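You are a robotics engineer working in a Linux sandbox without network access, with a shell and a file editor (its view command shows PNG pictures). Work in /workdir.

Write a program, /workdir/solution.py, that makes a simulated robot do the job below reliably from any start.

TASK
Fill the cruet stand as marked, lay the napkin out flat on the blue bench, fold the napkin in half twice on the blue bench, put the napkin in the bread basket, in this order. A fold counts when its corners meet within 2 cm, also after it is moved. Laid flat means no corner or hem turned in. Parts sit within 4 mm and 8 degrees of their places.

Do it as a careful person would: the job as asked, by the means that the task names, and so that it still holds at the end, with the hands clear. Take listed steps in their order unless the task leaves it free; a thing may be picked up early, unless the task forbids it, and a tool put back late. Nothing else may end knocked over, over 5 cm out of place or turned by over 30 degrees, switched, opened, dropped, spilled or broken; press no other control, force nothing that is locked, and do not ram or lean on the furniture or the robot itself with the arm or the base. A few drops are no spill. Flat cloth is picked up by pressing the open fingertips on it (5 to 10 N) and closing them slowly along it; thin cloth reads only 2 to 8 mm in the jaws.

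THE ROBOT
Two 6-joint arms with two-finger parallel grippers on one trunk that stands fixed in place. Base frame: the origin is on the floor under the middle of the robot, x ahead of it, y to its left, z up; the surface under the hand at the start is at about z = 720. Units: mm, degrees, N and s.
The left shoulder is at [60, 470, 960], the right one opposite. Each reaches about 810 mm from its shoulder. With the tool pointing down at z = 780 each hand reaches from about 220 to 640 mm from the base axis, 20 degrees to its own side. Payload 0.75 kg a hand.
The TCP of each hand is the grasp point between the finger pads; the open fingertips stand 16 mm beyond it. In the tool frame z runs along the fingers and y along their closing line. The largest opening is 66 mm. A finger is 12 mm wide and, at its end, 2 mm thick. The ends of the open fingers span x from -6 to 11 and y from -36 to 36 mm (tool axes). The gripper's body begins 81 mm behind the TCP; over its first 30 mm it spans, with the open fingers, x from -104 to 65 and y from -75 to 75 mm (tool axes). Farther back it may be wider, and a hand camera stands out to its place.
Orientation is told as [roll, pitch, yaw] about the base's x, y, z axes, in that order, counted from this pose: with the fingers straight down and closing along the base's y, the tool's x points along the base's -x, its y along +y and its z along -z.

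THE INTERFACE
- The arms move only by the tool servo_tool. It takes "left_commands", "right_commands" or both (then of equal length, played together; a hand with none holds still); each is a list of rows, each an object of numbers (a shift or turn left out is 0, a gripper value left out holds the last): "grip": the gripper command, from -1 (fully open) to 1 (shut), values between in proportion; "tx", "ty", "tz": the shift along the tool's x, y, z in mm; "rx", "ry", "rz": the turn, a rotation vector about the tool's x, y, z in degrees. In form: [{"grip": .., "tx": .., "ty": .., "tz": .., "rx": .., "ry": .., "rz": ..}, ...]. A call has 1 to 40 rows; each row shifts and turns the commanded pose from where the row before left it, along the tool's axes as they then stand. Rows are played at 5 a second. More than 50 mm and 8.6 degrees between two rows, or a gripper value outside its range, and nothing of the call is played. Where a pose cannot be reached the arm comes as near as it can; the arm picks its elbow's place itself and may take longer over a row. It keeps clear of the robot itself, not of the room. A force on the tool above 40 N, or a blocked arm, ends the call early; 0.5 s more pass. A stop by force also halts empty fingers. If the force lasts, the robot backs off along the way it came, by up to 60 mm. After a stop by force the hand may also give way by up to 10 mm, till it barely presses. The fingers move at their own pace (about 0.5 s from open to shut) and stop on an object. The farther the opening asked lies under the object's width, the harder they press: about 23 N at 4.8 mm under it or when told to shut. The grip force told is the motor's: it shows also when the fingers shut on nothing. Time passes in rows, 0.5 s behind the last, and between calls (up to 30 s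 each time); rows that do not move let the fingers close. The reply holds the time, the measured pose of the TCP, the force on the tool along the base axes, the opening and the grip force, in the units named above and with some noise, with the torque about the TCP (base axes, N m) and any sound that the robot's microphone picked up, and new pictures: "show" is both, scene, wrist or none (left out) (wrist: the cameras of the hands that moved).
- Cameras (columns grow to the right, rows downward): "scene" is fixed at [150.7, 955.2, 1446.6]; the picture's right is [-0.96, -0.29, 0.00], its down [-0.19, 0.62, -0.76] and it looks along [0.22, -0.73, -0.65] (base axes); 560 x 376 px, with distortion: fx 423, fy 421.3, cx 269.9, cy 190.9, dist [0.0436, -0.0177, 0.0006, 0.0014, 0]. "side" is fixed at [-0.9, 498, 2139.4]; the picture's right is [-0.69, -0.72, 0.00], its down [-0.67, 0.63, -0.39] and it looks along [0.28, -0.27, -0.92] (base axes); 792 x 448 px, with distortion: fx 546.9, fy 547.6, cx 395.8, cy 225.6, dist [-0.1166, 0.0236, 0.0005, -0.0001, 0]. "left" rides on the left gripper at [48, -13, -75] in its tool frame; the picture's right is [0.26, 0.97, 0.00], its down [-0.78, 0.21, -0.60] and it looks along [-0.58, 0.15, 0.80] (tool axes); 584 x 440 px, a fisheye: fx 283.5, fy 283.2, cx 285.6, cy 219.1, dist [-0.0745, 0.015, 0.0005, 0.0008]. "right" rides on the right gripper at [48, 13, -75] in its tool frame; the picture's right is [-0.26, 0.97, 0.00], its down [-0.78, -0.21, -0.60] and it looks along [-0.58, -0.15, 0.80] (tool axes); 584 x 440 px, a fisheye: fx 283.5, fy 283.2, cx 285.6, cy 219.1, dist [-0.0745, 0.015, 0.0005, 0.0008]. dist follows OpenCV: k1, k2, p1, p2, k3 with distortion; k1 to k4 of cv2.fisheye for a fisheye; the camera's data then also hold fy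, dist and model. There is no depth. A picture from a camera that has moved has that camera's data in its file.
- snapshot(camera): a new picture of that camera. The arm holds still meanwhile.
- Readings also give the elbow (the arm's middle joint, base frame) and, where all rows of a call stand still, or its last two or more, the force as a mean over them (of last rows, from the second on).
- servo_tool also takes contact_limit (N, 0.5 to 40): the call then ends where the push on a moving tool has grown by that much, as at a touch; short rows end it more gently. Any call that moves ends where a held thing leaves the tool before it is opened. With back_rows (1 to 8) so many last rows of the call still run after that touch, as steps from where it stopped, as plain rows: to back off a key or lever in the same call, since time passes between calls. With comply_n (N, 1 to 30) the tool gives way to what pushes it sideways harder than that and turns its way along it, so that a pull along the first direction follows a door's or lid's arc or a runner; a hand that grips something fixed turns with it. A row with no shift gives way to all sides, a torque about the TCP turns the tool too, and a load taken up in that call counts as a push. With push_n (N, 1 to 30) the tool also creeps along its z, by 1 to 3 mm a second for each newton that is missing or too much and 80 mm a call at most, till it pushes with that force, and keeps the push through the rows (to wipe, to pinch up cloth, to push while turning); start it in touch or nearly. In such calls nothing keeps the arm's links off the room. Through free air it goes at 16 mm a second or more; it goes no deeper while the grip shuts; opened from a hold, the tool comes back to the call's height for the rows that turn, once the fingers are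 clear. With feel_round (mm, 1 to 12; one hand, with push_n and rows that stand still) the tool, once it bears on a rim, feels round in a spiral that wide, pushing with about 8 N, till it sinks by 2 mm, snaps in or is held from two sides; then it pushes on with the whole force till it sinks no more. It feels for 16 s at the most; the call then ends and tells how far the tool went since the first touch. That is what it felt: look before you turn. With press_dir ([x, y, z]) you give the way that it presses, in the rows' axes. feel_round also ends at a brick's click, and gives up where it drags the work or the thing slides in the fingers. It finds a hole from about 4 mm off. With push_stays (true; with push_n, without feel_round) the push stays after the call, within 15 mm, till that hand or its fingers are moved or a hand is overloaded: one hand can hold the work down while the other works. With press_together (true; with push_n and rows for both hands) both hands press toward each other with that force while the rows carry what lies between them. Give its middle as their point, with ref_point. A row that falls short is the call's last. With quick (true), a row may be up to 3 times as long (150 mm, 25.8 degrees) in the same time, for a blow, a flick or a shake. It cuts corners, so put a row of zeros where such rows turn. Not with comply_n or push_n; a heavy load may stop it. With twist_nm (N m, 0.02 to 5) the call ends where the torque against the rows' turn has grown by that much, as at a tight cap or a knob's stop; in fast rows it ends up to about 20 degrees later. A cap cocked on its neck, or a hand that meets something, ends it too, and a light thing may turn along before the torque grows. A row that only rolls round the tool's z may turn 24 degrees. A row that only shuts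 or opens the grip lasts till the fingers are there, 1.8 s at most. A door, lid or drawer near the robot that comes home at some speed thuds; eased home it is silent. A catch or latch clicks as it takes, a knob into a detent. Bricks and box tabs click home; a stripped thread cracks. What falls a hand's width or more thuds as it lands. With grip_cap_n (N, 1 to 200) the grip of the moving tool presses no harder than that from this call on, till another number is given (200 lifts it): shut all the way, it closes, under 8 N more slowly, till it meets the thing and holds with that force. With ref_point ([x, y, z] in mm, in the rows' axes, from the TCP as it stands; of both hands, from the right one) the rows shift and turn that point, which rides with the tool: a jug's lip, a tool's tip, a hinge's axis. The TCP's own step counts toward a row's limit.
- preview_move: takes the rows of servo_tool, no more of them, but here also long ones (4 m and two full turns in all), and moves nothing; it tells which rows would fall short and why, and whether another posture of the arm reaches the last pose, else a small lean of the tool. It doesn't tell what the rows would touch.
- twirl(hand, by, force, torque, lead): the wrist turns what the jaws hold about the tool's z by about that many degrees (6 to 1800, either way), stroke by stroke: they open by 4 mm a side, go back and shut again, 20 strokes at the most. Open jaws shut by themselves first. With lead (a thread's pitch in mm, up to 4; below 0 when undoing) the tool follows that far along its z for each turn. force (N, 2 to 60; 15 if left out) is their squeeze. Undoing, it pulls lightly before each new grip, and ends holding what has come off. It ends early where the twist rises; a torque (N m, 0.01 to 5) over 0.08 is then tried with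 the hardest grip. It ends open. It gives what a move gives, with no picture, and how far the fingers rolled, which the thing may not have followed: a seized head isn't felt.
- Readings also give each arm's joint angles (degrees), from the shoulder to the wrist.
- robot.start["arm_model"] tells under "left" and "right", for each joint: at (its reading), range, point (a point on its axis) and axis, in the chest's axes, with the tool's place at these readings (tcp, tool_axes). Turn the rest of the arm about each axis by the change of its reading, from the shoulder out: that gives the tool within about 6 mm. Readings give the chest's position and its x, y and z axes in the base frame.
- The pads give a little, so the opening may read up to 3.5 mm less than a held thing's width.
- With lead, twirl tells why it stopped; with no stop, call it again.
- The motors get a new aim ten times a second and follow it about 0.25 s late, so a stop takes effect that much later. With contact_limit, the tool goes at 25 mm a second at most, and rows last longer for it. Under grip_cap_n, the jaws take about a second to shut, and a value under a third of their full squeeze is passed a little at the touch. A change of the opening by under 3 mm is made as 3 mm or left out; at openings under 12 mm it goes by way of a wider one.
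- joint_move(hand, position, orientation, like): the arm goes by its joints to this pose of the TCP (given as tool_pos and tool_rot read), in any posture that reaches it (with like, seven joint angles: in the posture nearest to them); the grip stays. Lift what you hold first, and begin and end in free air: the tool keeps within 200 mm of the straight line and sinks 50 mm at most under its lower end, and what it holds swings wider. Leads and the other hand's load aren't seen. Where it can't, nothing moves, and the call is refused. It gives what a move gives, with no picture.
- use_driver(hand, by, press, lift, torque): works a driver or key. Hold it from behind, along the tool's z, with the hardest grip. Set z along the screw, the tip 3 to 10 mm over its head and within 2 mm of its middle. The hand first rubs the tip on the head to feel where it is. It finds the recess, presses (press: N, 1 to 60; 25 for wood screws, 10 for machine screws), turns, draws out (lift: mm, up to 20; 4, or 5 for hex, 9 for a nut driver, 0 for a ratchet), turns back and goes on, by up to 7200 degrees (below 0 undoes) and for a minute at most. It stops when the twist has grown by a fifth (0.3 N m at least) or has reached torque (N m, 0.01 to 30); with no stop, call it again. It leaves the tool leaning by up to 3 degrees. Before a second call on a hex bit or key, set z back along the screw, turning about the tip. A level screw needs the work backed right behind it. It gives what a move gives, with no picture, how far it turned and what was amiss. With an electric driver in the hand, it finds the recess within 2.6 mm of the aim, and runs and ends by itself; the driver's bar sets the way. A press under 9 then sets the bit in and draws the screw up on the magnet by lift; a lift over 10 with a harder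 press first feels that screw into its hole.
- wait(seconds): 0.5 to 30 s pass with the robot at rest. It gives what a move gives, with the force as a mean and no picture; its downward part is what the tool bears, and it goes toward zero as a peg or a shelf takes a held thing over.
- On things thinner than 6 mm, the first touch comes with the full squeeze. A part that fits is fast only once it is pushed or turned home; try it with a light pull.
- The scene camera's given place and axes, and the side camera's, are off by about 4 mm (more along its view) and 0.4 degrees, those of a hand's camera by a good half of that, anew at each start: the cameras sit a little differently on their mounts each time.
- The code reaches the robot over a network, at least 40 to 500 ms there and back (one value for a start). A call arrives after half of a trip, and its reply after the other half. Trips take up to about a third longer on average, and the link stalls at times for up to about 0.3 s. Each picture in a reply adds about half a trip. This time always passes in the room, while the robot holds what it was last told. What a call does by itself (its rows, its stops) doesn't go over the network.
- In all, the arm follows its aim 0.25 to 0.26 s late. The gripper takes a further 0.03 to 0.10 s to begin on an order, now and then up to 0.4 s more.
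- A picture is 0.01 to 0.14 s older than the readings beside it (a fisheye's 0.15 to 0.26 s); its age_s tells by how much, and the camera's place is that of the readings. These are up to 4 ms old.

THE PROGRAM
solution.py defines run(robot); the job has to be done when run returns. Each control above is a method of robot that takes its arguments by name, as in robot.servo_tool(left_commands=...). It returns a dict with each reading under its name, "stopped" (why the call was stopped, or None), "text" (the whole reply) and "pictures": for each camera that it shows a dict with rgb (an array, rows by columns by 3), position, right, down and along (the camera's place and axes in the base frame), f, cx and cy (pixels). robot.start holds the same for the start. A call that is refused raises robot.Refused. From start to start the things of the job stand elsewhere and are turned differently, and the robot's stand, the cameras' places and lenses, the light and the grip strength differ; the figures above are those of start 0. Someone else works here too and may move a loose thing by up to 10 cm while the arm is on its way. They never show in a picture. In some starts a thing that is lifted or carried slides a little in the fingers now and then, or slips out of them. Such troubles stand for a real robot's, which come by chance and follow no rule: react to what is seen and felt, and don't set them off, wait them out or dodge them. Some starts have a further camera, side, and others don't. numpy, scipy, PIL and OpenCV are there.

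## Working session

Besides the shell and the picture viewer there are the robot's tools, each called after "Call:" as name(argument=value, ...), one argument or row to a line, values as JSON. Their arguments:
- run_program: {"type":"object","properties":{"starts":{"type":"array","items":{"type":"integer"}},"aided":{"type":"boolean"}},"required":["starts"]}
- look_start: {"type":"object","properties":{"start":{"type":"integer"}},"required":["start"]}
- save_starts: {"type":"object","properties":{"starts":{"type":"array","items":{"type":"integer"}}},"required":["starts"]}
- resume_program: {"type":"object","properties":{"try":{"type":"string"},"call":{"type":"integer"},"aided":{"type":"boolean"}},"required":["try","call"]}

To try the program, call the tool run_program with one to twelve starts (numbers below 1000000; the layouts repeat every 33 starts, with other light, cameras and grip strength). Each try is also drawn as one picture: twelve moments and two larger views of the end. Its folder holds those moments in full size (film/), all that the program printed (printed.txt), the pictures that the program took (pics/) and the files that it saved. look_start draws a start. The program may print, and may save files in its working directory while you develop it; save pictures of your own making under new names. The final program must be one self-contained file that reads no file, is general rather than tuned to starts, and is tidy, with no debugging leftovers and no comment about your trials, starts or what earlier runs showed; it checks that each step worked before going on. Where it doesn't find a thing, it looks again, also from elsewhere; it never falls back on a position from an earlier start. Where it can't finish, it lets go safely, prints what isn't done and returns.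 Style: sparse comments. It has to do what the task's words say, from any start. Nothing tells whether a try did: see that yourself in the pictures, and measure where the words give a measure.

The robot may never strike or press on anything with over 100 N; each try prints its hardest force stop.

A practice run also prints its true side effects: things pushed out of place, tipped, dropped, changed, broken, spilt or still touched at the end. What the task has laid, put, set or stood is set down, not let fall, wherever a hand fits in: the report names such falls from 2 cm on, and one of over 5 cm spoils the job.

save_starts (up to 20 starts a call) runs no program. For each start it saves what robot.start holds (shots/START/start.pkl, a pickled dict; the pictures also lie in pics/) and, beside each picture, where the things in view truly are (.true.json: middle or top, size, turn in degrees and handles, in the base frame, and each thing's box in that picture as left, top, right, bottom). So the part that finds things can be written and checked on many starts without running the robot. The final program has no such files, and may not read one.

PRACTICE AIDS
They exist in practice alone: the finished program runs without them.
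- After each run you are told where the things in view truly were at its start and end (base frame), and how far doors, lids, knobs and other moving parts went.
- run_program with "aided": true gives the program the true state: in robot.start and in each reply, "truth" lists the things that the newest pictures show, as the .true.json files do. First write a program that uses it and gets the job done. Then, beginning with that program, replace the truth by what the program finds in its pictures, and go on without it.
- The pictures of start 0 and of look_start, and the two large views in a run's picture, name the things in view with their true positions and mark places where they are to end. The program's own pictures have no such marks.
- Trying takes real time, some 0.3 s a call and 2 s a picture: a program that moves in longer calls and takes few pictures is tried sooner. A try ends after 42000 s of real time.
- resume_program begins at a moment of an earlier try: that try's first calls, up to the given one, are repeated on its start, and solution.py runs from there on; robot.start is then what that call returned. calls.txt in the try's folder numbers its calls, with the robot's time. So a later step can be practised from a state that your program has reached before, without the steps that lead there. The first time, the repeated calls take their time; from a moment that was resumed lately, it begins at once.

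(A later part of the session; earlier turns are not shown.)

```bash
cd /workdir; cat dev/parts/60_napkin.py
```

```text
# ---------------------------------------------------------------- seeing the napkin

SIDE = 330.0
BLUNT = 29.0  # a tip that is wider than this is turned in
CHECK = 29.3  # the period of the checks; the napkin's midlines are borders between stripes


def hues(rgb):
    """Redness against green, and warmth against blue."""
    r, g, b = np.moveaxis(rgb, -1, 0) + 4
    return (r - g) / (r + g), (r - b) / (r + b), (g - b) / (g + b)


def spread_out(values, known, sigma):
    """Fills a raster from its known cells."""
    known = known.astype(np.float32)
    blur = lambda image: cv2.GaussianBlur(image, (0, 0), sigma)
    return (blur(values * known) + 1e-3 * np.median(values[known > 0])) / (blur(known) + 1e-3)


def cloth_in(view, grid, room, z):
    """For each cell: whether this picture shows cloth there, and whether it shows the cell at all."""
    points = at_height(grid.points, z)
    pixels = view.project(points)
    rgb = sample(smooth(view, 0.5), pixels)
    hidden = room.hidden(view, 4)
    paint_hull(hidden, view, on_stand(room.stand, box_surface((-85, 85), (-70, 70), (-26, 0), 200)))
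    shown = (sample(hidden, pixels, 1) == 0) & (room.before_ledge(points) > 6) & (points[..., 0] > room.front + 3)
    red, warm, yellow = hues(rgb)
    checks = shown & (red > 0.24) & (yellow < 0.4 * red) & (rgb[..., 0] > 45)
    checks = cv2.morphologyEx(checks.astype(np.uint8), cv2.MORPH_OPEN, disc(2 / grid.step))
    if checks.sum() * grid.step ** 2 < 200:
        return np.zeros(grid.shape, bool), shown, red
    distance = ndimage.distance_transform_edt(checks == 0) * grid.step
    near = shown & (distance < 18) & (warm > -0.08)
    whites = near & (red < np.percentile(red[near], 25))
    white, tint = np.median(warm[whites]), np.median(yellow[whites])
    bench = spread_out(warm, shown & (distance > 30) & (warm < white - 0.03), 12 / grid.step)
    cloth = shown & (distance < 45) & (warm > (white + bench) / 2) & (yellow < tint + 0.06 + 0.3 * np.maximum(red, 0))
    return cloth, shown, red


class Corner:
    """A tip of the outline; trueness tells how well it and its checks match a flat corner of the napkin."""

    def __init__(self, napkin, index):
        outline = napkin.outline
        self.tip = outline[index]
        near = napkin.inner[norm(napkin.inner - self.tip) < 55]
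        self.inward = heading(near.mean(0) - self.tip)
        self.opening = len(near) * 9 / (np.pi * 55 ** 2) * 360
        fits = [self.match(napkin, self.inward + turned) for turned in range(-16, 17, 4)]
        self.trueness, point, inward = max(fits, key=lambda fit: fit[0])
        if self.trueness > 0.55:
            self.tip, self.inward = point, inward

    def match(self, napkin, inward):
        axes = np.array([toward(inward - 45), toward(inward + 45)])
        steps = np.arange(-27, 80, 2.0)
        points = self.tip + np.stack(np.meshgrid(steps, steps, indexing="ij"), -1) @ axes
        cloth, red = (napkin.grid.read(image, points) for image in (napkin.mask.astype(np.float32), napkin.red))
        u, v = np.meshgrid(*[np.arange(-15, 64, 2.0)] * 2, indexing="ij")
        inside = ((u > 0) & (v > 0)).astype(np.float32)
        total = lambda image, weight: cv2.matchTemplate(image, weight.astype(np.float32), cv2.TM_CCORR)
        wrong = (inside.sum() - total(cloth, inside) + total(cloth, 1 - inside)) / inside.sum()
        spread = np.sqrt(np.maximum(total(red ** 2, inside) - total(red, inside) ** 2 / inside.sum(), 1e-3))
        checks = sum(np.abs(total(red, unit((inside * np.sin(2 * np.pi * (w - SIDE / 2) / CHECK)).ravel()).reshape(u.shape)))
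                     for w in (u, v)) / spread / np.sqrt(2)
        score = checks - 2 * wrong
        cell = np.array(np.unravel_index(np.argmax(score), score.shape))
        return score.max(), self.tip + (2 * cell - 12) @ axes, inward


class Napkin:
    """The napkin's outline on the bench, from pictures taken at different places."""

    def __init__(self, views, room, z=BENCH_Z + 3):
        self.grid = grid = Grid((150, -560), (780, 480), 1.0)
        self.views = views  # dev
        masks, shown, reds = map(np.array, zip(*(cloth_in(view, grid, room, z) for view in views)))
        self.sights = list(zip(reds, shown))
        mask = (masks.any(0) & (masks | ~shown).all(0)).astype(np.uint8)
        mask = cv2.morphologyEx(cv2.morphologyEx(mask, cv2.MORPH_CLOSE, disc(2)), cv2.MORPH_OPEN, disc(2))
        contours = cv2.findContours(mask, cv2.RETR_EXTERNAL, cv2.CHAIN_APPROX_NONE)[0]
        self.area = max(map(cv2.contourArea, contours), default=0)
        if self.area:
            contour = max(contours, key=cv2.contourArea)
            self.mask = cv2.drawContours(np.zeros_like(mask), [contour], 0, 1, -1)
            self.outline = grid.point(contour[:, 0, ::-1])
            self.inner = grid.points[::3, ::3][self.mask[::3, ::3] > 0]
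            self.middle = self.inner.mean(0)
            nearness = shown / np.array([norm(at_height(grid.points, z) - view.position) ** 6 for view in views])
            self.red = ((reds * nearness).sum(0) / (nearness.sum(0) + 1e-30)).astype(np.float32)

    def corners(self):
        kernel = disc(28).astype(np.float32)
        filled = self.grid.read(cv2.filter2D(self.mask.astype(np.float32), -1, kernel / kernel.sum()), self.outline)
        tips = (filled < 0.42) & (filled <= ndimage.minimum_filter1d(filled, 61, mode="wrap"))
        return [Corner(self, index) for index in np.flatnonzero(tips & ~np.roll(tips, 1))]

    def frame(self):
        """The corners of the four straight lines that bound the outline best, counterclockwise."""
        box = cv2.boxPoints(cv2.minAreaRect(self.outline.astype(np.float32))).astype(float)
        box = box[np.argsort([heading(point - self.middle) for point in box])]
        for _ in range(3):
            lines = []
            for a, b in zip(box, np.roll(box, -1, 0)):
                along, across = (self.outline - a) @ unit(b - a), (self.outline - a) @ toward(heading(b - a) + 90)
                near = (np.abs(along - norm(b - a) / 2) < norm(b - a) / 2 - 15) & (np.abs(across) < 30)
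                if near.sum() < 20:
                    return box
                *way, x, y = cv2.fitLine(self.outline[near].astype(np.float32), cv2.DIST_L2, 0, 0.01, 0.01).ravel()
                lines.append([way[1], -way[0], way[0] * y - way[1] * x])
            meets = np.cross(np.roll(lines, 1, 0), lines)
            box = meets[:, :2] / meets[:, 2:]
        return box

    @property
    def upright(self):
        """The frame's corners: far left, near left, near right, far right."""
        return np.roll(self.frame, -np.argmax(self.frame @ [1, 1]), 0)

    @property
    def sides(self):
        return norm(np.roll(self.frame, -1, 0) - self.frame)

    def stripe_way(self, about):
        """The direction of the stripes that run near a given one."""
        core = cv2.erode(self.mask, disc(10))[::3, ::3] > 0
        angles = heading(about) + np.arange(-7, 7.1, 0.2)
        strength = np.zeros(len(angles))
        for red, shown in self.sights:
            used = core & shown[::3, ::3]
            points, values = self.grid.points[::3, ::3][used], red[::3, ::3][used]
            bands = (points @ toward(heading(about) + 90) // (2 * CHECK)).astype(int)
            waves = np.exp(2j * np.pi / CHECK * points @ toward(angles + 90))
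            for band in np.unique(bands):
                strength += np.abs((values[bands == band] - values.mean()) @ waves[bands == band])
        return toward(angles[np.argmax(strength)])

    def shear(self):
        """By how many degrees the weave is out of square; positive where the frame's first corner is acute."""
        a, b, c, d = self.frame
        return np.degrees(np.arcsin(self.stripe_way(b - a + c - d) @ self.stripe_way(d - a + c - b)))

    def tips(self):
        """For each corner of the frame: the outline's farthest point, the way into the cloth, and how blunt it is."""
        tips = []
        for corner, before, after in zip(self.frame, np.roll(self.frame, 1, 0), np.roll(self.frame, -1, 0)):
            inward = unit(unit(before - corner) + unit(after - corner))
            depth = self.outline @ inward
            front = self.outline[depth < depth.min() + 5]
            across = front @ toward(heading(inward) + 90)
            middle = (front[np.argmin(across)] + front[np.argmax(across)]) / 2
            tips.append((middle + (depth.min() - middle @ inward) * inward, inward, np.ptp(across)))
        return tips

    @property
    def tip_gaps(self):
        return norm(self.outline[:, None] - self.frame).min(0)

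    @property
    def dents(self):
        """How far the outline strays inside and outside its frame."""
        depths = [cv2.pointPolygonTest(self.frame.astype(np.float32), tuple(map(float, point)), True) for point in self.outline[::3]]
        return max(depths), -min(depths)

    def tucks(self, least, most):
        """The tips of a nearly open napkin that are so blunt."""
        return [tip for tip in self.tips if least <= tip[2] < most] if self.area > 0.65 * SIDE ** 2 else []

    def is_open(self):
        """Whether all four tips show, though there may be rucks."""
        return (self.area > 0.88 * SIDE ** 2 and self.sides.min() > SIDE - 45 and not self.tucks(BLUNT, 999)
                and max(self.dents) < 20)

    def is_flat(self):
        return (self.is_open() and self.area > 0.975 * SIDE ** 2 and self.sides.min() > SIDE - 15
                and self.tip_gaps.max() < 15 and max(self.dents) < 14 and abs(self.shear) < 2)

    def end_widths(self):
        """How wide a strip that runs away from the robot is near its two ends."""
        _, _, near, far = self.upright
        along, across = (self.inner - near) @ unit(far - near), (self.outline - near) @ toward(heading(far - near) + 90)
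        places = (self.outline - near) @ unit(far - near)
        return np.array([np.ptp(across[np.abs(places - end) < 40]) for end in (along.min(), along.max())])

    def is_strip(self):
        """Whether it lies folded once, lengthwise away from the robot, with no layer standing out."""
        left, _, right, _ = norm(np.roll(self.upright, -1, 0) - self.upright)
        return (self.area > 0.46 * SIDE ** 2 and min(left, right) > SIDE - 14 and right - left < 13
                and self.end_widths().max() < 175 and self.tip_gaps.max() < 14 and max(self.dents) < 12)

    def is_square(self):
        return (self.area > 0.225 * SIDE ** 2 and self.sides.max() < 181 and self.tip_gaps.max() < 18
                and max(self.dents) < 14)

    def stripes(self, point, way):
        """The stripes that cross a line through a point, as a wave's amplitude and phase there."""
        along, across = np.arange(-58, 58.1, 2.0), np.arange(-12, 18, 2.0)
        inward = toward(heading(way) + 90)
        inward *= np.sign(inward @ (self.middle - point))
        profile = self.grid.read(self.red, point + along[:, None, None] * way + across[:, None] * inward).mean(1)
        return np.sum((profile - profile.mean()) * np.hanning(len(along)) * np.exp(2j * np.pi * along / CHECK))

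    def midline(self, inset, most):
        """Points on the line that halves the napkin, inside its left and its right edge, told by the checks."""
        first = np.argmax(self.frame[:, 1] + np.roll(self.frame[:, 1], -1))
        a, b, c, d = np.roll(self.frame, -first, 0)
        ends, ways = np.array([a + b, c + d]) / 2, unit(np.array([b - a, c - d]))
        points = ends + inset * unit(ends[::-1] - ends)
        waves = np.array([self.stripes(point, way) for point, way in zip(points, ways)])
        shifts = np.angle(waves * -1j * np.sign(waves.sum().imag)) / (2 * np.pi) * CHECK
        print("midline", shifts, np.abs(waves))
        return points + np.clip(shifts, -most, most)[:, None] * ways
```

```bash
cd /workdir; cat dev/parts/70_cloth.py
```

```text
# ---------------------------------------------------------------- handling the napkin

BITE = 45.0
INSET = 15.5
HANG = 285.0
HEM = 15.0
BACK, DRAG = 16.0, 24.0
FLIP_SPIN = 45.0
RIDGE_FORCE = 7


class Hold:
    """A pinch at a point; its fingers close along a heading, which leads into the cloth."""

    def __init__(self, arm, point, inward, yaw, pitch, width=BITE):
        self.arm, self.point, self.inward = arm, np.asarray(point, float), inward
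        self.yaw, self.pitch, self.width = yaw, pitch, width
        self.spin, self.last_pitch = 0, pitch
        self.shut = self.point + width / 2 * toward(inward)

    def pose(self, xy, height=0, spin=0, pitch=None):
        yaw = self.yaw + spin
        axes = tool_axes([0, self.pitch if pitch is None else pitch, yaw])
        return tipped(at_height(xy, TOUCH_Z + height), axes, yaw)

    def carried(self, xy, height, spin=0, pitch=None):
        return leaned(self.arm, self.pose(xy, height, spin, pitch))


class Hands:
    def __init__(self, rig, survey):
        self.rig, self.survey, self.room = rig, survey, survey.room
        self.width, self.chance = BITE, np.random.default_rng(0)

    def look(self, target):
        arms = self.rig.arms
        self.rig.travel({arm: [within_reach(arm, raised(arm.goal, max(0, 930 - arm.goal[2])), 3),
                               self.survey.overview(arm, target)] for arm in arms}, 220, {arm: -1 for arm in arms})
        return [self.rig.look(arm) for arm in arms]

    def see(self, tag="look"):
        for target in ([430.0, 0], [400.0, -150], [400.0, 150]):
            napkin = Napkin(self.look(np.array(target)), self.room)
            if napkin.area > 0.08 * SIDE ** 2:
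                self.debug(tag, napkin)
                return napkin
        raise Unfinished("the napkin was not found")

    def stereo_poses(self, arm, point):
        radial = heading(point - arm.shoulder[:2])
        aside = np.r_[85 * toward(radial + 90), 0, 0, 0, 0]
        for distance, slant in itertools.product(range(200, 400, 25), (5, 15, -5, 25, 35)):
            pose = viewpoint(arm, at_height(point, BENCH_Z), radial, slant, distance)
            if all(in_reach(arm, pose + way * aside, 6) and self.room.clearance(arm, pose + way * aside, 66) > 20
                   for way in (-1, 0, 1)):
                return pose - aside, pose + aside
        raise Mishap("the napkin could not be seen from near")

    def peer(self, points):
        """For each hand, two pictures of its point from near."""
        poses = {arm: self.stereo_poses(arm, point) for arm, point in points.items()}
        views = {arm: [] for arm in points}
        for side in (0, 1):
            self.rig.travel({arm: [pair[side]] for arm, pair in poses.items()}, 220, {arm: -1 for arm in points})
            for arm in points:
                views[arm].append(self.rig.look(arm))
        return views

    def level_pitches(self, arm, xy, yaw, width):
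        """The tilts at which both fingertips can be set on a point, the least first."""
        for pitch in sorted(range(-48, 49, 6), key=abs):
            pose = tipped(at_height(xy, TOUCH_Z), tool_axes([0, pitch, yaw]), yaw)
            if in_reach(arm, pose, 4) and self.room.clearance(arm, pose, width) > 5:
                yield pitch

    def holds(self, arm, point, inward, width=BITE, leeway=(0,), tilts=1):
        """Possible pinches at a point, with their costs, the cheapest first."""
        radial, found = heading(point - arm.shoulder[:2]), []
        for off, flip in itertools.product(leeway, (0, 180)):
            yaw = radial + wrap(inward + off - 90 + flip - radial)
            for pitch in itertools.islice(self.level_pitches(arm, point, yaw, width), tilts):
                cost = abs(off) + 0.7 * abs(pitch) + 0.1 * abs(yaw - radial)
                found.append((cost, Hold(arm, point, inward + off, yaw, pitch, width)))
        return sorted(found, key=lambda entry: entry[0])

    def pairs(self, options):
        """Pinches for both hands that leave each other room."""
        for pair in sorted(itertools.product(*options), key=lambda pair: pair[0][0] + pair[1][0]):
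            holds = [hold for _, hold in pair]
            if between_hands(self.rig.arms, [hold.pose(hold.point) for hold in holds], holds[0].width) > 30:
                yield holds

    def touch_down(self, poses, force=7):
        """Lowers the fingertips till both bear on what is under them; returns the goals that keep them so."""
        pushes = {arm: arm.give(-(force[arm] if isinstance(force, dict) else force) * UP) for arm in poses}
        goals = {arm: pose + pushes[arm] for arm, pose in poses.items()}
        for _ in range(6):
            self.rig.move({arm: [goal] for arm, goal in goals.items()}, 40, pressing=True)
            done = True
            for arm, pose in poses.items():
                now = arm.pose()
                held, roll = now[2] - goals[arm][2], pose[3] - now[3]
                if held < -0.6 * pushes[arm][2]:
                    goals[arm][2], done = now[2] + pushes[arm][2], False
                if abs(roll) > 0.2:
                    goals[arm][3], done = goals[arm][3] + roll, False
            if done:
                break
        return goals

    def work_jaws(self, goals, inward, width, draw=0):
        """Shuts or opens the jaws on the bench; the finger that lies toward inward stands still, or draws back."""
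        travel = max(abs(width - arm.width) for arm in goals)
        done = np.r_[np.linspace(0, 1, int(travel / 4.5) + 2)[1:], 1, 1]
        paths, grips = {}, {}
        for arm, goal in goals.items():
            closing = tool_axes(goal[3:])[:, 1]
            shift = closing * np.sign(closing[:2] @ inward[arm]) * ((arm.width - width) / 2 - draw)
            paths[arm] = goal + done[:, None] * np.r_[shift, 0, 0, 0]
            grips[arm] = arm.grip + done * (grip_for(width) - arm.grip)
        self.rig.play(paths, grips, pressing=True)

    def unload(self, arms):
        self.rig.play({arm: [raised(arm.pose(), rise) for rise in (-2, 1, 1, 1, 3)] for arm in arms}, pressing=True)

    def lift_off(self, arms):
        self.unload(arms)
        self.rig.travel({arm: [within_reach(arm, raised(arm.pose(), 70), 3)] for arm in arms})

    def approach(self, poses, width):
        rig = self.rig
        rig.travel({arm: [within_reach(arm, raised(pose, 180) + [0, 40 * arm.side, 0, 0, 0, 0], 4), raised(pose, 60)]
                    for arm, pose in poses.items()}, 220, {arm: grip_for(width) for arm in poses})
        rig.travel({arm: [raised(pose, 12)] for arm, pose in poses.items()}, 90)

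    def bite(self, poses, inward, width, force=7):
        """Presses the open fingertips on the cloth and gathers it between them."""
        self.rig.settle(list(poses), 1.5, 3)
        goals = self.touch_down(poses, force)
        self.work_jaws(goals, inward, width)
        self.unload(poses)

    def pinch(self, poses, inward, width, force=7):
        self.approach(poses, width)
        self.debug("hover")
        self.bite(poses, inward, 0, force)
        print("pinch", [(arm.width, tip_of(arm.pose()).round(1)) for arm in poses])

    def fits(self, holds, route, width=4):
        arms = [hold.arm for hold in holds]
        return all(all(in_reach(arm, pose, 3) and self.room.clearance(arm, pose, width) > 4 for arm, pose in zip(arms, poses))
                   and (len(arms) == 1 or between_hands(arms, poses, width) > 22) for poses in route)

    def carry(self, holds, route, speed=150, **options):
        stopped = self.rig.move({hold.arm: poses for hold, poses in zip(holds, zip(*route))}, speed, **options)
        if stopped or min(hold.arm.width for hold in holds) < 0.6:
            print("lost", stopped, [hold.arm.width for hold in holds])
            raise Mishap("the napkin could not be carried")

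    def put_down(self):
        """Lowers whatever cloth is still held to the bench and lets go."""
        rig = self.rig
        holding = [arm for arm in rig.arms if arm.grip > 0 and arm.width > 0.6]
        for arm in rig.arms:
            if arm not in holding:
                self.survey.go(arm, self.survey.parking(arm), 66)
        routes = {}
        for arm in holding:
            tip = tip_of(arm.pose())
            xy = tip[:2] if len(holding) == 2 else np.array([400, 110 * arm.side])
            routes[arm] = [leaning(arm, at_height(np.maximum(xy, (290, -999)), z), arm.goal[5])
                           for z in (tip[2], TOUCH_Z + 25)]
        if routes:
            rig.move(routes, 120)
            rig.set_grip({arm: grip_for(40) for arm in holding})
            rig.travel({arm: [within_reach(arm, raised(arm.pose(), 70), 3)] for arm in holding})

    def bar(self, holds, middle, span, height, across=90, share=1):
        """Poses for both hands with their fingertips on a level line, by that share turned for laying."""
        return [hold.carried(np.asarray(middle) + hold.arm.side * span / 2 * toward(across), height, share * hold.spin,
                             hold.pitch + share * (hold.last_pitch - hold.pitch)) for hold in holds]

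    def lay_route(self, holds, span, way, flip):
        """From hanging to lying; it drags the hem a little where it first touches."""
        bar = lambda x, height: self.bar(holds, [x, 0], span, height)
        lasts = range(int(min(590, self.room.ledge[0] - 75)), 500, -15) if way > 0 else range(285, 340, 10)
        for last in lasts:
            pitches = [next(self.level_pitches(hold.arm, [last, hold.arm.side * span / 2], hold.yaw + hold.spin, 25), None)
                       for hold in holds]
            if None in pitches:
                continue
            for hold, pitch in zip(holds, pitches):
                hold.last_pitch = pitch
            for first in range(215, 260, 15) if way > 0 else range(int(min(660, self.room.ledge[0] - 25)), 540, -15):
                route = [bar(first, HANG + 15), bar(first + way * 70, HANG - 28), bar(last - way * (DRAG + 10 * flip), 30)]
                if self.fits(holds, route):
                    return route
        return None

    def land(self, holds, poses, way=0):
        """Sets the pinched tips down moving backward, so that they trail outward, and unrolls the pinch."""
        rig = self.rig
        inward = {hold.arm: toward(hold.inward + hold.spin) for hold in holds}
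        back = lambda hold, pose, by, height: hold.pose(tip_of(pose)[:2] + by * inward[hold.arm], height, hold.spin,
                                                        hold.last_pitch)
        rig.settle(list(inward), 3, 2)
        self.carry(holds, [[back(hold, pose, by, height) for hold, pose in zip(holds, poses)]
                           for by, height in ((2, 18), (BACK, 3))], 40, pressing=True)
        goals = self.touch_down({hold.arm: back(hold, pose, BACK, 0) for hold, pose in zip(holds, poses)}, 4)
        self.debug("landed")
        self.work_jaws(goals, inward, min(holds[0].width + 4, 66), BACK)
        if way:
            rig.move({arm: [arm.goal + [way * (DRAG + 3), 0, 0, 0, 0, 0]] for arm in inward}, 50, pressing=True)
        self.lift_off(inward)

    def take(self, holds):
        floor = lambda point: (BASKET_FLOOR - BENCH_Z) * self.room.in_basket(point)
        self.pinch({hold.arm: hold.pose(hold.point, floor(hold.point)) for hold in holds},
                   {hold.arm: toward(hold.inward) for hold in holds}, holds[0].width)

    def corner_holds(self, arm, corner, count=6):
        point = corner.tip + (INSET + self.width / 2) * toward(corner.inward)
        return self.holds(arm, point, corner.inward, self.width, (0, 15, -15, 30, -30, 45, -45))[:count]

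    def plan_spread(self, corners, body, flip):
        arms = self.rig.arms
        way = 1 if wrap(heading(body - corners[1].tip) - heading(corners[0].tip - corners[1].tip)) > 0 else -1
        for holds in itertools.islice(self.pairs(list(map(self.corner_holds, arms, corners))), 8):
            for hold, corner in zip(holds, corners):
                hold.spin = wrap(90 + 90 * way + hold.arm.side * way * (FLIP_SPIN if flip else 45) - corner.inward)
            if not self.lay_route(holds, 250, -way if flip else way, flip):
                continue
            line, middle = holds[0].shut - holds[1].shut, (holds[0].shut + holds[1].shut) / 2
            route = [self.bar(holds, middle + f * ([420, 0] - middle), norm(line) - 6 * f, 60 + 280 * f,
                              heading(line) + f * wrap(90 - heading(line)), f) for f in np.linspace(0, 1, 5)]
            if self.fits(holds, route):
                return holds, route, -way if flip else way, flip
        return None

    def stretch(self, holds, span):
        arms = self.rig.arms
        for want in np.arange(span + 6, 345, 12):
            self.carry(holds, [self.bar(holds, [420, 0], want, 340)], 60, pressing=True)
            span = norm(tip_of(arms[0].pose()) - tip_of(arms[1].pose()))
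            if want - span > 5:
                break
        print("span", span.round(), [arm.width for arm in arms])
        return span - 2

    def spread(self, holds, route, way, flip):
        """Lifts the napkin by two tips, draws it taut between them and lays it out."""
        self.take(holds)
        self.carry(holds, route[:1], 90)
        self.carry(holds, route[1:])
        span = self.stretch(holds, norm(holds[0].shut - holds[1].shut))
        lay = self.lay_route(holds, span, way, flip)
        if lay is None:
            raise Mishap("the napkin could not be carried")
        self.carry(holds, [[raised(pose, 30) for pose in lay[0]], lay[0]])
        self.rig.settle(self.rig.arms, 4, 2)
        self.debug("start")
        self.carry(holds, lay[1:], 120)
        self.debug("laid")
        self.land(holds, lay[-1], 0 if flip else way)

    def plan_trail(self, corner, twist):
        options = sorted((entry for arm in self.rig.arms for entry in self.corner_holds(arm, corner)), key=lambda entry: entry[0])
        for _, hold in options:
            side = hold.arm.side
            first = np.array([290.0, -150 * side])
            for last in np.array([[570, 220], [570, 180], [570, 140], [520, 140]]) * [1, side]:
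                hold.spin = wrap(heading(first - last) - hold.inward + twist)
                hold.last_pitch = next(self.level_pitches(hold.arm, last, hold.yaw + hold.spin, 50), None)
                if hold.last_pitch is None:
                    continue
                above = np.array([400.0, 0])
                route = [[hold.carried(hold.shut, 60)], [hold.carried(hold.shut + 0.5 * (above - hold.shut), 300)],
                         [hold.carried(above, 450, hold.spin / 2, 0)], [hold.carried(first, 440, hold.spin, 0)],
                         [hold.carried(first + 0.2 * (last - first), 340, hold.spin, 0)],
                         [hold.carried(last, 30, hold.spin, hold.last_pitch)]]
                if self.fits([hold], route):
                    return [hold], route
        return None

    def trail(self, holds, route):
        """Lifts the napkin by one tip till it hangs, and draws it out across the bench."""
        self.survey.park(self.rig.other(holds[0].arm))
        self.take(holds)
        self.carry(holds, route[:1], 90)
        self.carry(holds, route[1:4])
        self.debug("start")
        self.carry(holds, route[4:], 130)
        self.land(holds, route[-1])

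    def open_out(self, napkin, last, flip=False, twist=0, daring=0):
        """Lays the napkin out anew, by corners far from the last points.

        With flip its other face comes up; with a twist it is laid on its edge, so that a fold falls open.
        """
        def worth(corner):
            trailing = min([norm(corner.tip - point) for point in last], default=0) > 200
            usual = np.clip(corner.trueness, 0, 0.8) + 0.3 * (corner.opening < 105) + 0.3 * trailing
            return (1 - corner.opening / 100 if twist else usual) + daring * self.chance.random()

        worths = {corner: worth(corner) for corner in napkin.corners}
        corners = sorted(worths, key=worths.get, reverse=True)
        pairs = [(a, b) for a, b in itertools.permutations(corners[:6], 2) if 150 < norm(a.tip - b.tip) < 350]
        pairs.sort(key=lambda pair: -sum(map(worths.get, pair)) - norm(pair[0].tip - pair[1].tip) / 600
                   + abs(wrap(heading(pair[0].tip - pair[1].tip) - 90)) / 600)
        for pair in pairs if not twist and (last or napkin.area > 0.4 * SIDE ** 2) else ():
            plan = self.plan_spread(pair, napkin.middle, flip)
            if plan:
                print("spread", [(c.tip.round().tolist(), round(float(c.trueness), 2)) for c in pair], plan[2], "FLIP" * flip, self.width)  # dev
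                self.spread(*plan)
                return [tip_of(arm.goal)[:2] for arm in self.rig.arms]
        for corner, turned in itertools.product(corners, (twist, -twist) if twist else (0,)):
            plan = self.plan_trail(corner, turned)
            if plan:
                print("trail", corner.tip.round(), round(corner.trueness, 2), plan[0][0].arm.name, turned, self.width)  # dev
                self.trail(*plan)
                return [tip_of(plan[0][0].arm.goal)[:2]]
        raise Unfinished("the napkin lies where it cannot be picked up")

    def unfold(self, napkin, tips):
        """Opens a folded napkin by its top layer, whose own corners lie near these points."""
        self.width = 40
        corners = [Corner(napkin, np.argmin(norm(napkin.outline - tip))) for tip in tips]
        for corner in corners:
            corner.tip = corner.tip + 8 * toward(corner.inward)
        plans = (self.plan_spread(pair, napkin.middle, False) for pair in itertools.permutations(corners, 2))
        if plan := next(filter(None, plans), None):
            self.spread(*plan)
        elif plan := self.plan_trail(corners[0], 0):
            self.trail(*plan)
        print("unfold", plan and len(plan[0]))
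        return [tip_of(hold.arm.goal)[:2] for hold in plan[0]] if plan else []

    def touches(self, arm, points, beside=None):
        """Ways to lead the shut fingertips through points on the bench, the most upright first."""
        radial, found = heading(np.mean(points, 0) - arm.shoulder[:2]), []
        leans = [np.zeros(3)] + [np.r_[tilt * toward(radial + 90 + way), 0]
                                 for tilt in (10, 20, 30, 40) for way in range(0, 360, 45)]
        for yaw in radial + np.array([0, 45, -45, 90, -90, 135, -135]):
            route, cost = [], 0.1 * abs(yaw - radial)
            for xy in points:
                for lean in leans:
                    pose = tipped(at_height(xy, TOUCH_Z), turn(lean) @ tool_axes([0, 0, yaw]), yaw)
                    if in_reach(arm, pose, 4) and self.room.clearance(arm, pose, 4) > 5 and (
                            beside is None or between_hands((arm, self.rig.other(arm)), (pose, beside), 4) > 15):
                        route.append(pose)
                        cost += norm(lean) / len(points)
                        break
            if len(route) == len(points):
                found.append((cost, np.array(route)))
        return sorted(found, key=lambda entry: entry[0])

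    def bear_down(self, poses, forces):
        """Sets shut fingertips on the bench; returns by how much each goal lies off its pose."""
        rig = self.rig
        rig.travel({arm: [within_reach(arm, raised(pose, 130) + [0, 40 * arm.side, 0, 0, 0, 0], 4), raised(pose, 14)]
                    for arm, pose in poses.items()},
                   200, {arm: 1 for arm in poses})
        rig.settle(list(poses), 3, 2)
        goals = self.touch_down(poses, forces)
        return {arm: goals[arm] - pose for arm, pose in poses.items()}

    def stroke(self, tracks, force=4):
        """Draws the cloth along the bench under shut fingertips, through each hand's points."""
        rig = self.rig
        options = {arm: self.touches(arm, points) for arm, points in tracks.items()}
        if not all(options.values()):
            return False
        routes = {arm: found[0][1] for arm, found in options.items()}
        offsets = self.bear_down({arm: route[0] for arm, route in routes.items()}, force)
        starts = {arm: tip_of(arm.pose()) - tip_of(route[0]) for arm, route in routes.items()}
        rig.move({arm: route[1:] + offsets[arm] for arm, route in routes.items()}, 50, pressing=True)
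        for _ in range(2):
            lags = {arm: (tip_of(route[-1]) + starts[arm] - tip_of(arm.pose()))[:2] for arm, route in routes.items()}
            print("lags", list(lags.values()))
            if max(map(norm, lags.values())) > 2:
                rig.move({arm: [arm.goal + np.r_[np.clip(lags[arm], -5, 5), 0, 0, 0, 0]] for arm in routes}, 50, pressing=True)
        self.lift_off(routes)
        return True

    def free(self, middle, across, length, depth, margin=3):
        """Whether a rectangle of bench is clear; its length runs along across."""
        local = box_surface((-length / 2, length / 2), (-depth / 2, depth / 2), (0, 0), 20)
        points = local @ about_z(across).T + at_height(middle, BENCH_Z + 10)
        return self.room.gap(points).min() > margin and points[:, 0].min() > self.room.front

    def fold_route(self, holds, end, across, ahead, drag):
        """Lifts a ridge till both halves hang, and lays them down behind it."""
        line, middle = holds[0].point - holds[1].point, (holds[0].point + holds[1].point) / 2
        span, hang = norm(line), SIDE / 2 - holds[0].width / 2
        start = end - (hang + drag) * ahead
        if not self.free((start + end) / 2 + 10 * ahead, across, span + 2 * HEM, hang + drag + 20):
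            return None
        for hold in holds:
            hold.spin = across - heading(line)
        bar = lambda at, height, share=1: self.bar(holds, at, span, height, across - (1 - share) * holds[0].spin, share)
        route = [bar(middle, 50, 0), bar(middle, hang + 45, 0)]
        route += [bar(middle + f * (start - middle), hang + 45, f) for f in (0.25, 0.5, 0.75, 1)]
        route += [bar(start, hang + 18), bar(start + (drag + 20) * ahead, hang - 25), bar(end - 10 * ahead, 20), bar(end, 8)]
        route += [bar(end + 25 * ahead, 9), bar(end + 25 * ahead, 70)]
        return route if self.fits(holds, route[::-1][:2], 22) and self.fits(holds, route[::-1][2:]) else None

    def plan_fold(self, points, width, places):
        line = heading(points[0] - points[1])
        options = [self.holds(arm, point, line + 90, width, tilts=9) for arm, point in zip(self.rig.arms, points)]
        pairs, kinds = [], set()
        for holds in self.pairs(options):
            kind = tuple(round(hold.yaw) for hold in holds)
            if kind not in kinds:
                kinds.add(kind)
                pairs.append(holds)
        for place, holds in itertools.product(places, pairs):
            route = self.fold_route(holds, *place)
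            if route:
                print("fold", place, [(round(h.yaw), h.pitch) for h in holds])
                return holds, route
        return None

    def fold(self, holds, route):
        rig, arms = self.rig, self.rig.arms
        self.pinch({hold.arm: hold.pose(hold.point) for hold in holds}, {arm: np.zeros(2) for arm in arms}, holds[0].width, RIDGE_FORCE)
        self.debug('pinched')
        self.carry(holds, route[:2], 80)
        print([arm.width for arm in arms])
        self.carry(holds, route[2:7], 120)
        rig.settle(arms, 3, 2)
        self.debug("start")
        self.carry(holds, route[7:10], 90)
        self.debug("laid")
        rig.settle(arms, 2, 2)
        rig.set_grip({arm: grip_for(22) for arm in arms}, 2)
        rig.travel(dict(zip(arms, zip(*route[10:]))), 80)

    def first_places(self):
        places = [(abs(side) + 0.5 * abs(x - 400) + 3 * tilt + 2 * (60 - drag) + 0.3 * abs(side), x, side, tilt, far, drag)
                  for x in range(370, 461, 15) for side in range(-60, 91, 15) for tilt in (5, 15, 25, 35) for far in (1, -1)
                  for drag in (60, 40, 25)]
        for _, x, side, tilt, far, drag in sorted(places):
            across = 90 - far * (90 - tilt)
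            ahead = toward(90 + far * tilt)
            yield np.array([x, side]) + 60 * ahead, across, ahead, drag

    def smooth_out(self, napkin, way):
        """Draws the far hem outward or the near one inward, and its corners apart."""
        far_left, near_left, near_right, far_right = napkin.upright
        ends = np.array([far_left, far_right] if way > 0 else [near_left, near_right])
        along = unit(ends[0] - ends[1])
        out = way * toward(heading(along) - 90)
        starts = ends - 34 * out - 36 * np.array([along, -along])
        travel = min(35, self.room.ledge[0] - 12 - ends[:, 0].max() if way > 0 else starts[:, 0].min() - 266)
        if travel < 12:
            return False
        apart = np.clip(SIDE + 6 - norm(ends[0] - ends[1]), 0, 30) / 2
        print("smooth", way, round(travel), round(apart))
        return self.stroke({arm: [start, start + travel * out + arm.side * apart * along]
                            for arm, start in zip(self.rig.arms, starts)})

    def unfurl(self, tip, inward, blunt):
        """Pins the cloth behind a turned-in tip with one finger and wipes the tip outward with the other."""
        start = tip + (blunt / 2 + 12) * inward
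        options = [entry for arm in self.rig.arms
                   for entry in self.holds(arm, start - 30 * inward, heading(inward), 66, (0, 15, -15), 3)]
        for _, hold in sorted(options, key=lambda entry: entry[0]):
            arm, way = hold.arm, toward(hold.inward)
            axes = turn(3 * np.cross(UP, np.r_[way, 0])) @ tool_axes(hold.pose(start)[3:])
            pose = tipped(at_height(hold.point + 30 * way, TOUCH_Z), axes, hold.yaw)
            if in_reach(arm, pose, 3):
                print("unfurl", tip.round(), round(blunt), arm.name, hold.pitch, round(hold.inward - heading(inward)))
                self.survey.park(self.rig.other(arm))
                self.approach({arm: pose}, 0)
                self.rig.settle([arm], 1.5, 3)
                self.work_jaws(self.touch_down({arm: pose}, 4), {arm: way}, 66)
                self.lift_off([arm])
                return True
        return False

    def flatten(self, napkin, last=()):
        way, strokes, wiped, areas, misses = 1, 0, [], [], 0
        for step in range(60):
            napkin = self.see() if step or last else napkin
            if napkin.is_flat():
                return napkin
            try:
                fresh = [tuck for tuck in napkin.tucks(26, 85) if all(norm(tuck[0] - point) > 60 for point in wiped)]
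                wiped += [point for point, _, _ in fresh]
                if [tuck for tuck in fresh if self.unfurl(*tuck)]:
                    continue
                if napkin.is_open() and strokes < 3:
                    way = -way if strokes else np.sign(last[0][0] - napkin.middle[0]) if last else 1
                    strokes += 1
                    if self.smooth_out(napkin, way) or self.smooth_out(napkin, way := -way):
                        continue
                under = [point for point, _, _ in napkin.tucks(BLUNT, 62) if napkin.area > 0.93 * SIDE ** 2]
                areas.append(napkin.area / SIDE ** 2)
                stuck = len(areas) > 2 and areas[-1] < min(0.7, areas[-3] + 0.1)
                self.width = (BITE, 66, 56)[misses % 3]
                last = self.open_out(napkin, under or last, bool(under), stuck * self.chance.choice((90, -90)),
                                     0.3 * stuck + 0.3 * (misses // 2))
                strokes, wiped, misses, areas = 0, [], 0, [] if stuck else areas
            except Mishap:
                self.put_down()
                misses, areas = misses + 1, areas[:-1]
        raise Unfinished("the napkin could not be laid flat")

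    def halve(self, napkin, width=66, beyond=4):
        points = napkin.midline(HEM, 14)
        points += beyond * toward(heading(points[0] - points[1]) - 90)
        plan = self.plan_fold(points, width, self.first_places())
        if plan is None:
            raise Mishap("the napkin could not be carried")
        self.fold(*plan)
        return self.see("fold1")
```

```bash
cd /workdir; cat dev/parts/75_scoop.py; cat dev/parts/80_job.py
```

```text
# ---------------------------------------------------------------- taking several layers by their faces

SLOPE, SKEW, FLIP = 38.0, 18.0, 158.0
GAPE = 40.0
DEEP, FROM_END = 24.0, 32.0
ENTRY = [(-14, 3), (-12, 1), (-6, 0.5), (0, 0.5), (6, 0.5), (12, 0.5), (18, 1), (DEEP, 4)]  # inward and up
OVER_RIM = [(35, 85, 45), (-25, 92, 45), (-70, 82, 45), (-110, 62, 45), (-160, 40, 48)]  # before the rim, up, slope
LIFTED, LANDED = (55, DEEP, 68), (29, 19, 10)


def sloped(arm, tip, way, slope, flip=0, width=0):
    """The pose that slopes down along a heading, rolled about its axis, with its lower fingertip at a point."""
    yaw = way + 90 * arm.side
    axes = tool_axes([arm.side * (slope - 90), 0, yaw]) @ about_z(-arm.side * flip)
    return tipped(tip + width / 2 * axes[:, 1] * np.sign(axes[2, 1]), axes, yaw + arm.side * flip)


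class Scoop:
    """An edge that a hand takes from outside; along leads from a corner along it."""

    def __init__(self, arm, corner, along, middle, skew=SKEW):
        self.arm, self.corner, self.along, self.skew = arm, corner, unit(along), np.tan(np.radians(skew))
        across = toward(heading(along) + 90)
        self.inward = across * np.sign(across @ (middle - corner))
        self.way = heading(self.inward - self.skew * self.along)

    def point(self, along, inside, height):
        return at_height(self.corner + along * self.along + inside * self.inward, BENCH_Z + height)

    def pose(self, along, inside, height, width=0, flip=0, slope=SLOPE):
        return sloped(self.arm, self.point(along, inside, height), self.way, slope, flip, width)

    def biting(self, along, inside, height):
        return sloped(self.arm, self.point(along, inside, height), heading(self.inward), 54, -90)

    def hem(self, view, places):
        """How high the cloth's lower edge appears at places along this side."""
        heights = np.arange(-14, 26, 0.5)
        points = self.point(0, 2, 0) + places[:, None, None] * np.r_[self.along, 0] + heights[:, None] * UP
        rgb = sample(smooth(view, 0.8), view.project(points))
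        warm = hues(rgb)[1]
        middle = (np.median(warm[:, :6]) + np.percentile(warm[:, -12:][warm[:, -12:] > np.median(warm[:, :6]) + 0.06], 15)) / 2
        cloth = rgb[..., 0] - rgb[..., 2] > middle * (rgb[..., 0] + rgb[..., 2]) + 6
        cloth = ndimage.binary_opening(cloth, np.ones((1, 3)))
        return np.where(cloth.any(1), heights[cloth.argmax(1)], np.nan)

    def tunnel(self, view, nominal):
        """The place along this side where a finger finds the most room under the cloth, and that room."""
        places = np.arange(nominal - 55, nominal + 56.0)
        edge = self.hem(view, places)
        known = np.flatnonzero(~np.isnan(edge))
        if len(known) < 60:
            return nominal, 0
        first = known[0] + np.argmin(edge[known[0]:known[0] + 12]) if known[0] or edge[0] > 15 else 0
        edge = ndimage.median_filter(np.interp(places, places[known], edge[known]), 3)[first:]
        rise = edge - ndimage.grey_opening(edge, 61, mode="nearest")
        room = ndimage.minimum_filter1d(rise, 11, mode="constant")
        best = np.argmax(room - 0.08 * np.abs(places[first:] - nominal))
        return places[first + best], room[best]

    def height(self):
        pose = self.arm.pose()
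        return tip_of(pose)[2] - self.arm.width / 2 * abs(tool_axes(pose[3:])[2, 1]) - BENCH_Z


class Folder:
    def __init__(self, hands):
        self.hands, self.rig, self.survey, self.room = hands, hands.rig, hands.survey, hands.room

    def together(self, scoops, route, speed, width=None, **options):
        grips = None if width is None else {scoop.arm: grip_for(width) for scoop in scoops}
        if self.rig.move({scoop.arm: route(scoop) for scoop in scoops}, speed, grips, **options):
            raise Mishap("the napkin could not be carried")

    def jaws(self, scoops, pose, first, last):
        """Opens or shuts the jaws while the lower finger stays."""
        widths = np.r_[np.linspace(first, last, int(abs(last - first) / 7) + 2)[1:], last]
        self.rig.play({scoop.arm: [pose(scoop, width) for width in widths] for scoop in scoops},
                      {scoop.arm: [grip_for(width) for width in widths] for scoop in scoops})

    def hump(self, scoop):
        """Raises a hump near the corner by friction; returns where a finger can get under both layers, or None."""
        rig, arm = self.rig, scoop.arm
        along, nominal, first, last = 37, 43, 46, 18
        self.together([scoop], lambda s: [s.biting(along, -17, 207) + [20, 0, 0, 0, 0, 0]], 220, first)
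        for _ in range(2):
            self.together([scoop], lambda s: [s.biting(along, 0, 60), s.biting(along, 23, 45)], 160, first)
            self.together([scoop], lambda s: [s.biting(along, 23, 19)], 90)
            self.hands.bite({arm: scoop.biting(along, 23, 7)}, {arm: scoop.along}, last, 12)
            self.debug("bitten")
            self.together([scoop], lambda s: [raised(arm.goal, 3)], 40)
            rig.set_grip({arm: grip_for(last + 22)}, 4)
            self.together([scoop], lambda s: [raised(arm.goal, 35)], 120)
            self.together([scoop], lambda s: [s.biting(nominal, -25, 40), s.biting(nominal, -25, 16)], 120, 66)
            view = rig.look(arm)
            place, room = scoop.tunnel(view, nominal)
            self.debug("tunnel", [scoop])  # dev
            print("tunnel", place, room, scoop.hem(view, np.arange(nominal - 36, nominal + 37, 6.0)))  # dev
            self.together([scoop], lambda s: [s.biting(nominal, -25, 60)], 120, GAPE)
            if room > 4 and abs(place - nominal) < 20:
                return place
        return None

    def feel_bench(self, places):
        """Sets the lower fingers down beside the cloth; returns the heights at which they touch."""
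        self.together(places, lambda s: [s.pose(places[s], -14, height, GAPE) for height in (20, 5)], 120, GAPE)
        self.rig.settle([scoop.arm for scoop in places], 1.5, 3)
        self.together(places, lambda s: [s.pose(places[s], -14, -4, GAPE)], 20, pressing=True)
        return {scoop: scoop.height() for scoop in places}

    def slide_in(self, places):
        """Leads the lower fingers under the cloth, just clear of the bench."""
        floors = self.feel_bench(places)
        for inside, height in ENTRY:
            pose = lambda s: s.pose(places[s] - s.skew * (inside + 14) / 2, inside, floors[s] + height, GAPE)
            self.together(places, lambda s: [pose(s)], 40, pressing=True)

    def clamp(self, scoops, along):
        self.together(scoops, lambda s: [s.pose(along, DEEP, 16, GAPE)], 50)
        self.rig.settle([scoop.arm for scoop in scoops], 2, 2)
        self.jaws(scoops, lambda s, width: s.pose(along, DEEP, 16, width), GAPE, 0)
        print("clamp", [scoop.arm.width for scoop in scoops])  # dev
        self.debug("clamped", scoops)  # dev

    def take_corners(self, places):
        self.together(places, lambda s: [s.pose(places[s], -14, 65, 0, -45, 46)], 120, GAPE)
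        self.slide_in(places)
        self.clamp(places, FROM_END)

    def take_end(self, creased, open_):
        """Clamps both corners of the strip's end, one under its crease and one through a hump."""
        self.together([creased], lambda s: [s.pose(46, -60, 200, 0, -45, 46)], 220, GAPE)
        place = self.hump(open_)
        if place is None:
            return False
        self.take_corners({creased: FROM_END + 8, open_: place})
        if creased.arm.width < 0.6 <= open_.arm.width:
            self.together([creased], lambda s: [s.pose(FROM_END, 0, 65, 0, -20, 46)], 100)
            self.take_corners({creased: self.hump(creased) or FROM_END + 8})
        return True

    def give_back(self, scoops, grasp):
        """Lays lifted edges down where they were."""
        self.together(scoops, lambda s: [s.pose(grasp + 4, DEEP, 22), s.pose(grasp - 2, DEEP, 9)], 60)
        self.jaws(scoops, lambda s, width: s.pose(grasp - 2, DEEP, 9, width), 0, 20)
        self.together(scoops, lambda s: [s.pose(grasp - 2, -14, 9, 20), s.pose(grasp, -25, 70, 20)], 60)

    def withdraw(self, scoops, flip=0):
        self.together(scoops, lambda s: [s.pose(along, -40, 200, 16, flip * share) for along, share
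                                         in zip(range(70, 151, 20), np.linspace(1, 0, 5))], 200)

    def left_behind(self, scoop):
        """How much cloth still lies under a lifted corner."""
        view = self.rig.look(scoop.arm)
        points = [scoop.point(along, inside, 2) for along in range(12, 41, 2) for inside in range(10, 37, 2)]
        return np.mean(hues(sample(smooth(view, 1), view.project(points)))[1] > 0)

    def arc(self, start, end, share):
        """A pose on the way of a corner that is turned over onto another."""
        ahead, high = (1 - np.cos(np.pi * share)) / 2, np.sin(np.pi * share)
        first, last = start.point(FROM_END, DEEP, 16), end.point(*LANDED)
        return sloped(start.arm, first + ahead * (last - first) + 95 * high * UP,
                      start.way + share * wrap(end.way - start.way), SLOPE + 5 * share - 15 * high, FLIP * share)

    def fold_over(self, napkin):
        """Turns the near end of the strip over onto its far end; tells whether it got hold of both layers."""
        rig = self.rig
        far_left, near_left, near_right, far_right = napkin.upright
        sides = (rig.left, near_left, far_left), (rig.right, near_right, far_right)
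        ends = {Scoop(arm, near, far - near, napkin.middle): Scoop(arm, far, near - far, napkin.middle)
                for arm, near, far in sides}
        if not self.take_end(*ends):
            self.withdraw(ends)
            return False
        self.together(ends, lambda s: [s.pose(*LIFTED)], 70)
        under = [self.left_behind(scoop) for scoop in ends]
        print("under", under)
        self.debug("lifted", ends)  # dev
        if max(under) > 0.03 or min(arm.width for arm in rig.arms) < 0.6:
            self.give_back(ends, FROM_END)
            self.withdraw(ends)
            return False
        shares = np.linspace(0, 1, 13)
        self.together(ends, lambda s: [self.arc(s, ends[s], share) for share in shares[3:-1]], 110)
        self.together(ends, lambda s: [self.arc(s, ends[s], 1)], 60)
        rig.settle(rig.arms, 2, 3)
        self.debug("laid")  # dev
        scoops = list(ends.values())
        over = lambda s, inside, height, width: s.pose(LANDED[0], inside, height, width, FLIP, SLOPE + 5)
        self.jaws(scoops, lambda s, width: over(s, *LANDED[1:], width), 0, 16)
        self.together(scoops, lambda s: [over(s, -12, 10, 16), over(s, -25, 70, 16)], 60)
        self.withdraw(scoops, FLIP)
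        return True

    def turn_stack(self, napkin):
        """Slides the stack under the open fingertips till its crease, which lies near, faces the basket."""
        hands, arm, basket = self.hands, self.rig.right, self.room.basket
        _, left, right, _ = napkin.upright
        inward = heading(left - right) - 90
        holds = [hold for _, hold in hands.holds(arm, napkin.middle, inward - 45, 66, tilts=2)]
        hold = min(holds, key=lambda hold: abs(hold.yaw - 45) - abs(hold.pitch))
        spin, shift = wrap(basket[2] + 90 - inward), basket[:2] + 355 * toward(basket[2] + 90) - hold.point
        route = np.array([hold.pose(hold.point + share * shift, 2, share * spin, (1 - share) * hold.pitch)
                          for share in np.linspace(0, 1, 7)])
        hands.approach({arm: raised(route[0], 18)}, 66)
        self.rig.settle([arm], 2, 2)
        pressed = hands.touch_down({arm: route[0]}, 6)[arm] - route[0]
        self.rig.move({arm: route[1:] + pressed}, 40, pressing=True)
        hands.lift_off([arm])

    def stow(self, napkin):
        """Draws the stack by its crease over the rim into the basket; tells whether it got hold of it."""
        arm, basket = self.rig.right, self.room.basket
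        _, _, near, far = napkin.upright
        crease, middle = Scoop(arm, near, far - near, napkin.middle, 0), norm(far - near) / 2
        self.together([crease], lambda s: [s.pose(middle, -14, 200, GAPE)], 200, GAPE)
        self.slide_in({crease: middle})
        self.clamp([crease], middle)
        if arm.width < 1.7:
            self.give_back([crease], middle)
            return False
        rim = Scoop(arm, basket[:2] + BASKET_HALF * toward(basket[2] + 90), toward(basket[2]), napkin.middle, 0)
        route = [crease.pose(middle, DEEP, 45)] + [rim.pose(0, *step[:2], slope=step[2]) for step in OVER_RIM]
        self.together([rim], lambda s: route + [s.pose(0, -186, 24, slope=58)], 70)
        self.debug("laid")  # dev
        self.jaws([rim], lambda s, width: s.pose(0, -186, 22, width, slope=62), 0, 18)
        self.together([rim], lambda s: [s.pose(0, *step, 18, slope=72) for step in ((-200, 28), (-210, 45), (-210, 100))], 50)
        return True

    def see_stowed(self):
        arm, basket = self.rig.right, self.room.basket
        views = [self.survey.see(arm, viewpoint(arm, at_height(basket, BASKET_FLOOR), basket[2], 5, 330))]
        napkin = Napkin(views, self.room, BASKET_FLOOR + 6)
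        if napkin.area < 0.08 * SIDE ** 2:
            return self.hands.see()
        self.hands.debug("stowed", napkin)
        return napkin


# ---------------------------------------------------------------- the job

class Job:
    def __init__(self, robot):
        self.rig = Rig(robot)
        self.survey = Survey(self.rig)
        self.mover = Mover(self.rig, self.survey)
        self.filler = Filler(self.rig, self.survey, self.mover)
        self.hands = Hands(self.rig, self.survey)
        self.folder = Folder(self.hands)

    def fold_twice(self, napkin):
        """Returns the napkin as it then lies, and whether it is folded twice."""
        napkin = self.hands.halve(napkin)
        for _ in range(3):
            if not napkin.is_strip():
                break
            if self.folder.fold_over(napkin):
                napkin = self.hands.see("fold2")
                return napkin, napkin.is_square()
            napkin = self.hands.see("fold1")
        return napkin, False

    def stow(self, napkin):
        """Returns the napkin as it then lies, and whether that is folded in the basket."""
        self.survey.park(self.rig.left)
        self.survey.see_basket()
        self.folder.turn_stack(napkin)
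        for _ in range(3):
            napkin = self.hands.see("turned")
            if not napkin.is_square():
                break
            if self.folder.stow(napkin):
                napkin = self.folder.see_stowed()
                return napkin, napkin.is_square() and self.survey.room.in_basket(napkin.outline)
        return napkin, False

    def do_napkin(self):
        napkin = self.hands.see()
        for _ in range(6):
            try:
                napkin, done = self.fold_twice(self.hands.flatten(napkin))
                if done:
                    napkin, done = self.stow(napkin)
                if done:
                    return
            except Mishap as mishap:
                print("mishap", mishap)
                self.hands.put_down()
                napkin = self.hands.see()
        raise Unfinished("the napkin is not folded in the basket")

    def clear_bench(self):
        self.survey.park(self.rig.left)
        self.survey.see_basket()
        self.survey.park(self.rig.right)
        self.survey.find_stand()
        self.mover.make_room()

    def free_hands(self):
        if self.filler.held:
            self.filler.recover()
        self.hands.put_down()

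    def attempt(self, step):
        """Carries out a step, beginning it again after a mishap."""
        for _ in range(3):
            try:
                return step()
            except Mishap as mishap:
                trouble = mishap
                with contextlib.suppress(Mishap):
                    self.free_hands()
        raise Unfinished(trouble)

    def finish(self):
        self.mover.put_back()
        napkin = self.folder.see_stowed()
        self.survey.park(self.rig.right)
        if not (napkin.is_square() and self.survey.room.in_basket(napkin.outline)):
            raise Unfinished("the napkin does not look neatly folded in the basket")

    def give_up(self, troubles):
        for step in (self.free_hands, self.mover.put_back):
            with contextlib.suppress(*troubles):
                step()


def run(robot):
    job = Job(robot)
    steps = {"filling the cruet stand": lambda: job.filler.fill(job.survey.begin()),
             "making room on the bench": job.clear_bench,
             "spreading and folding the napkin and putting it in the basket": job.do_napkin,
             "putting the stand and the basket back": job.finish}
    troubles = (Unfinished, Mishap, robot.Refused, ValueError, IndexError, cv2.error)
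    for index, step in enumerate(steps.values()):
        try:
            job.attempt(step)
        except troubles as trouble:
            job.give_up(troubles)
            print("Stopped: %s. Not done: %s." % (trouble, "; ".join(list(steps)[index:])))  # keep
            return
    print("The cruet stand is filled and the folded napkin is in the bread basket.")  # keep
```

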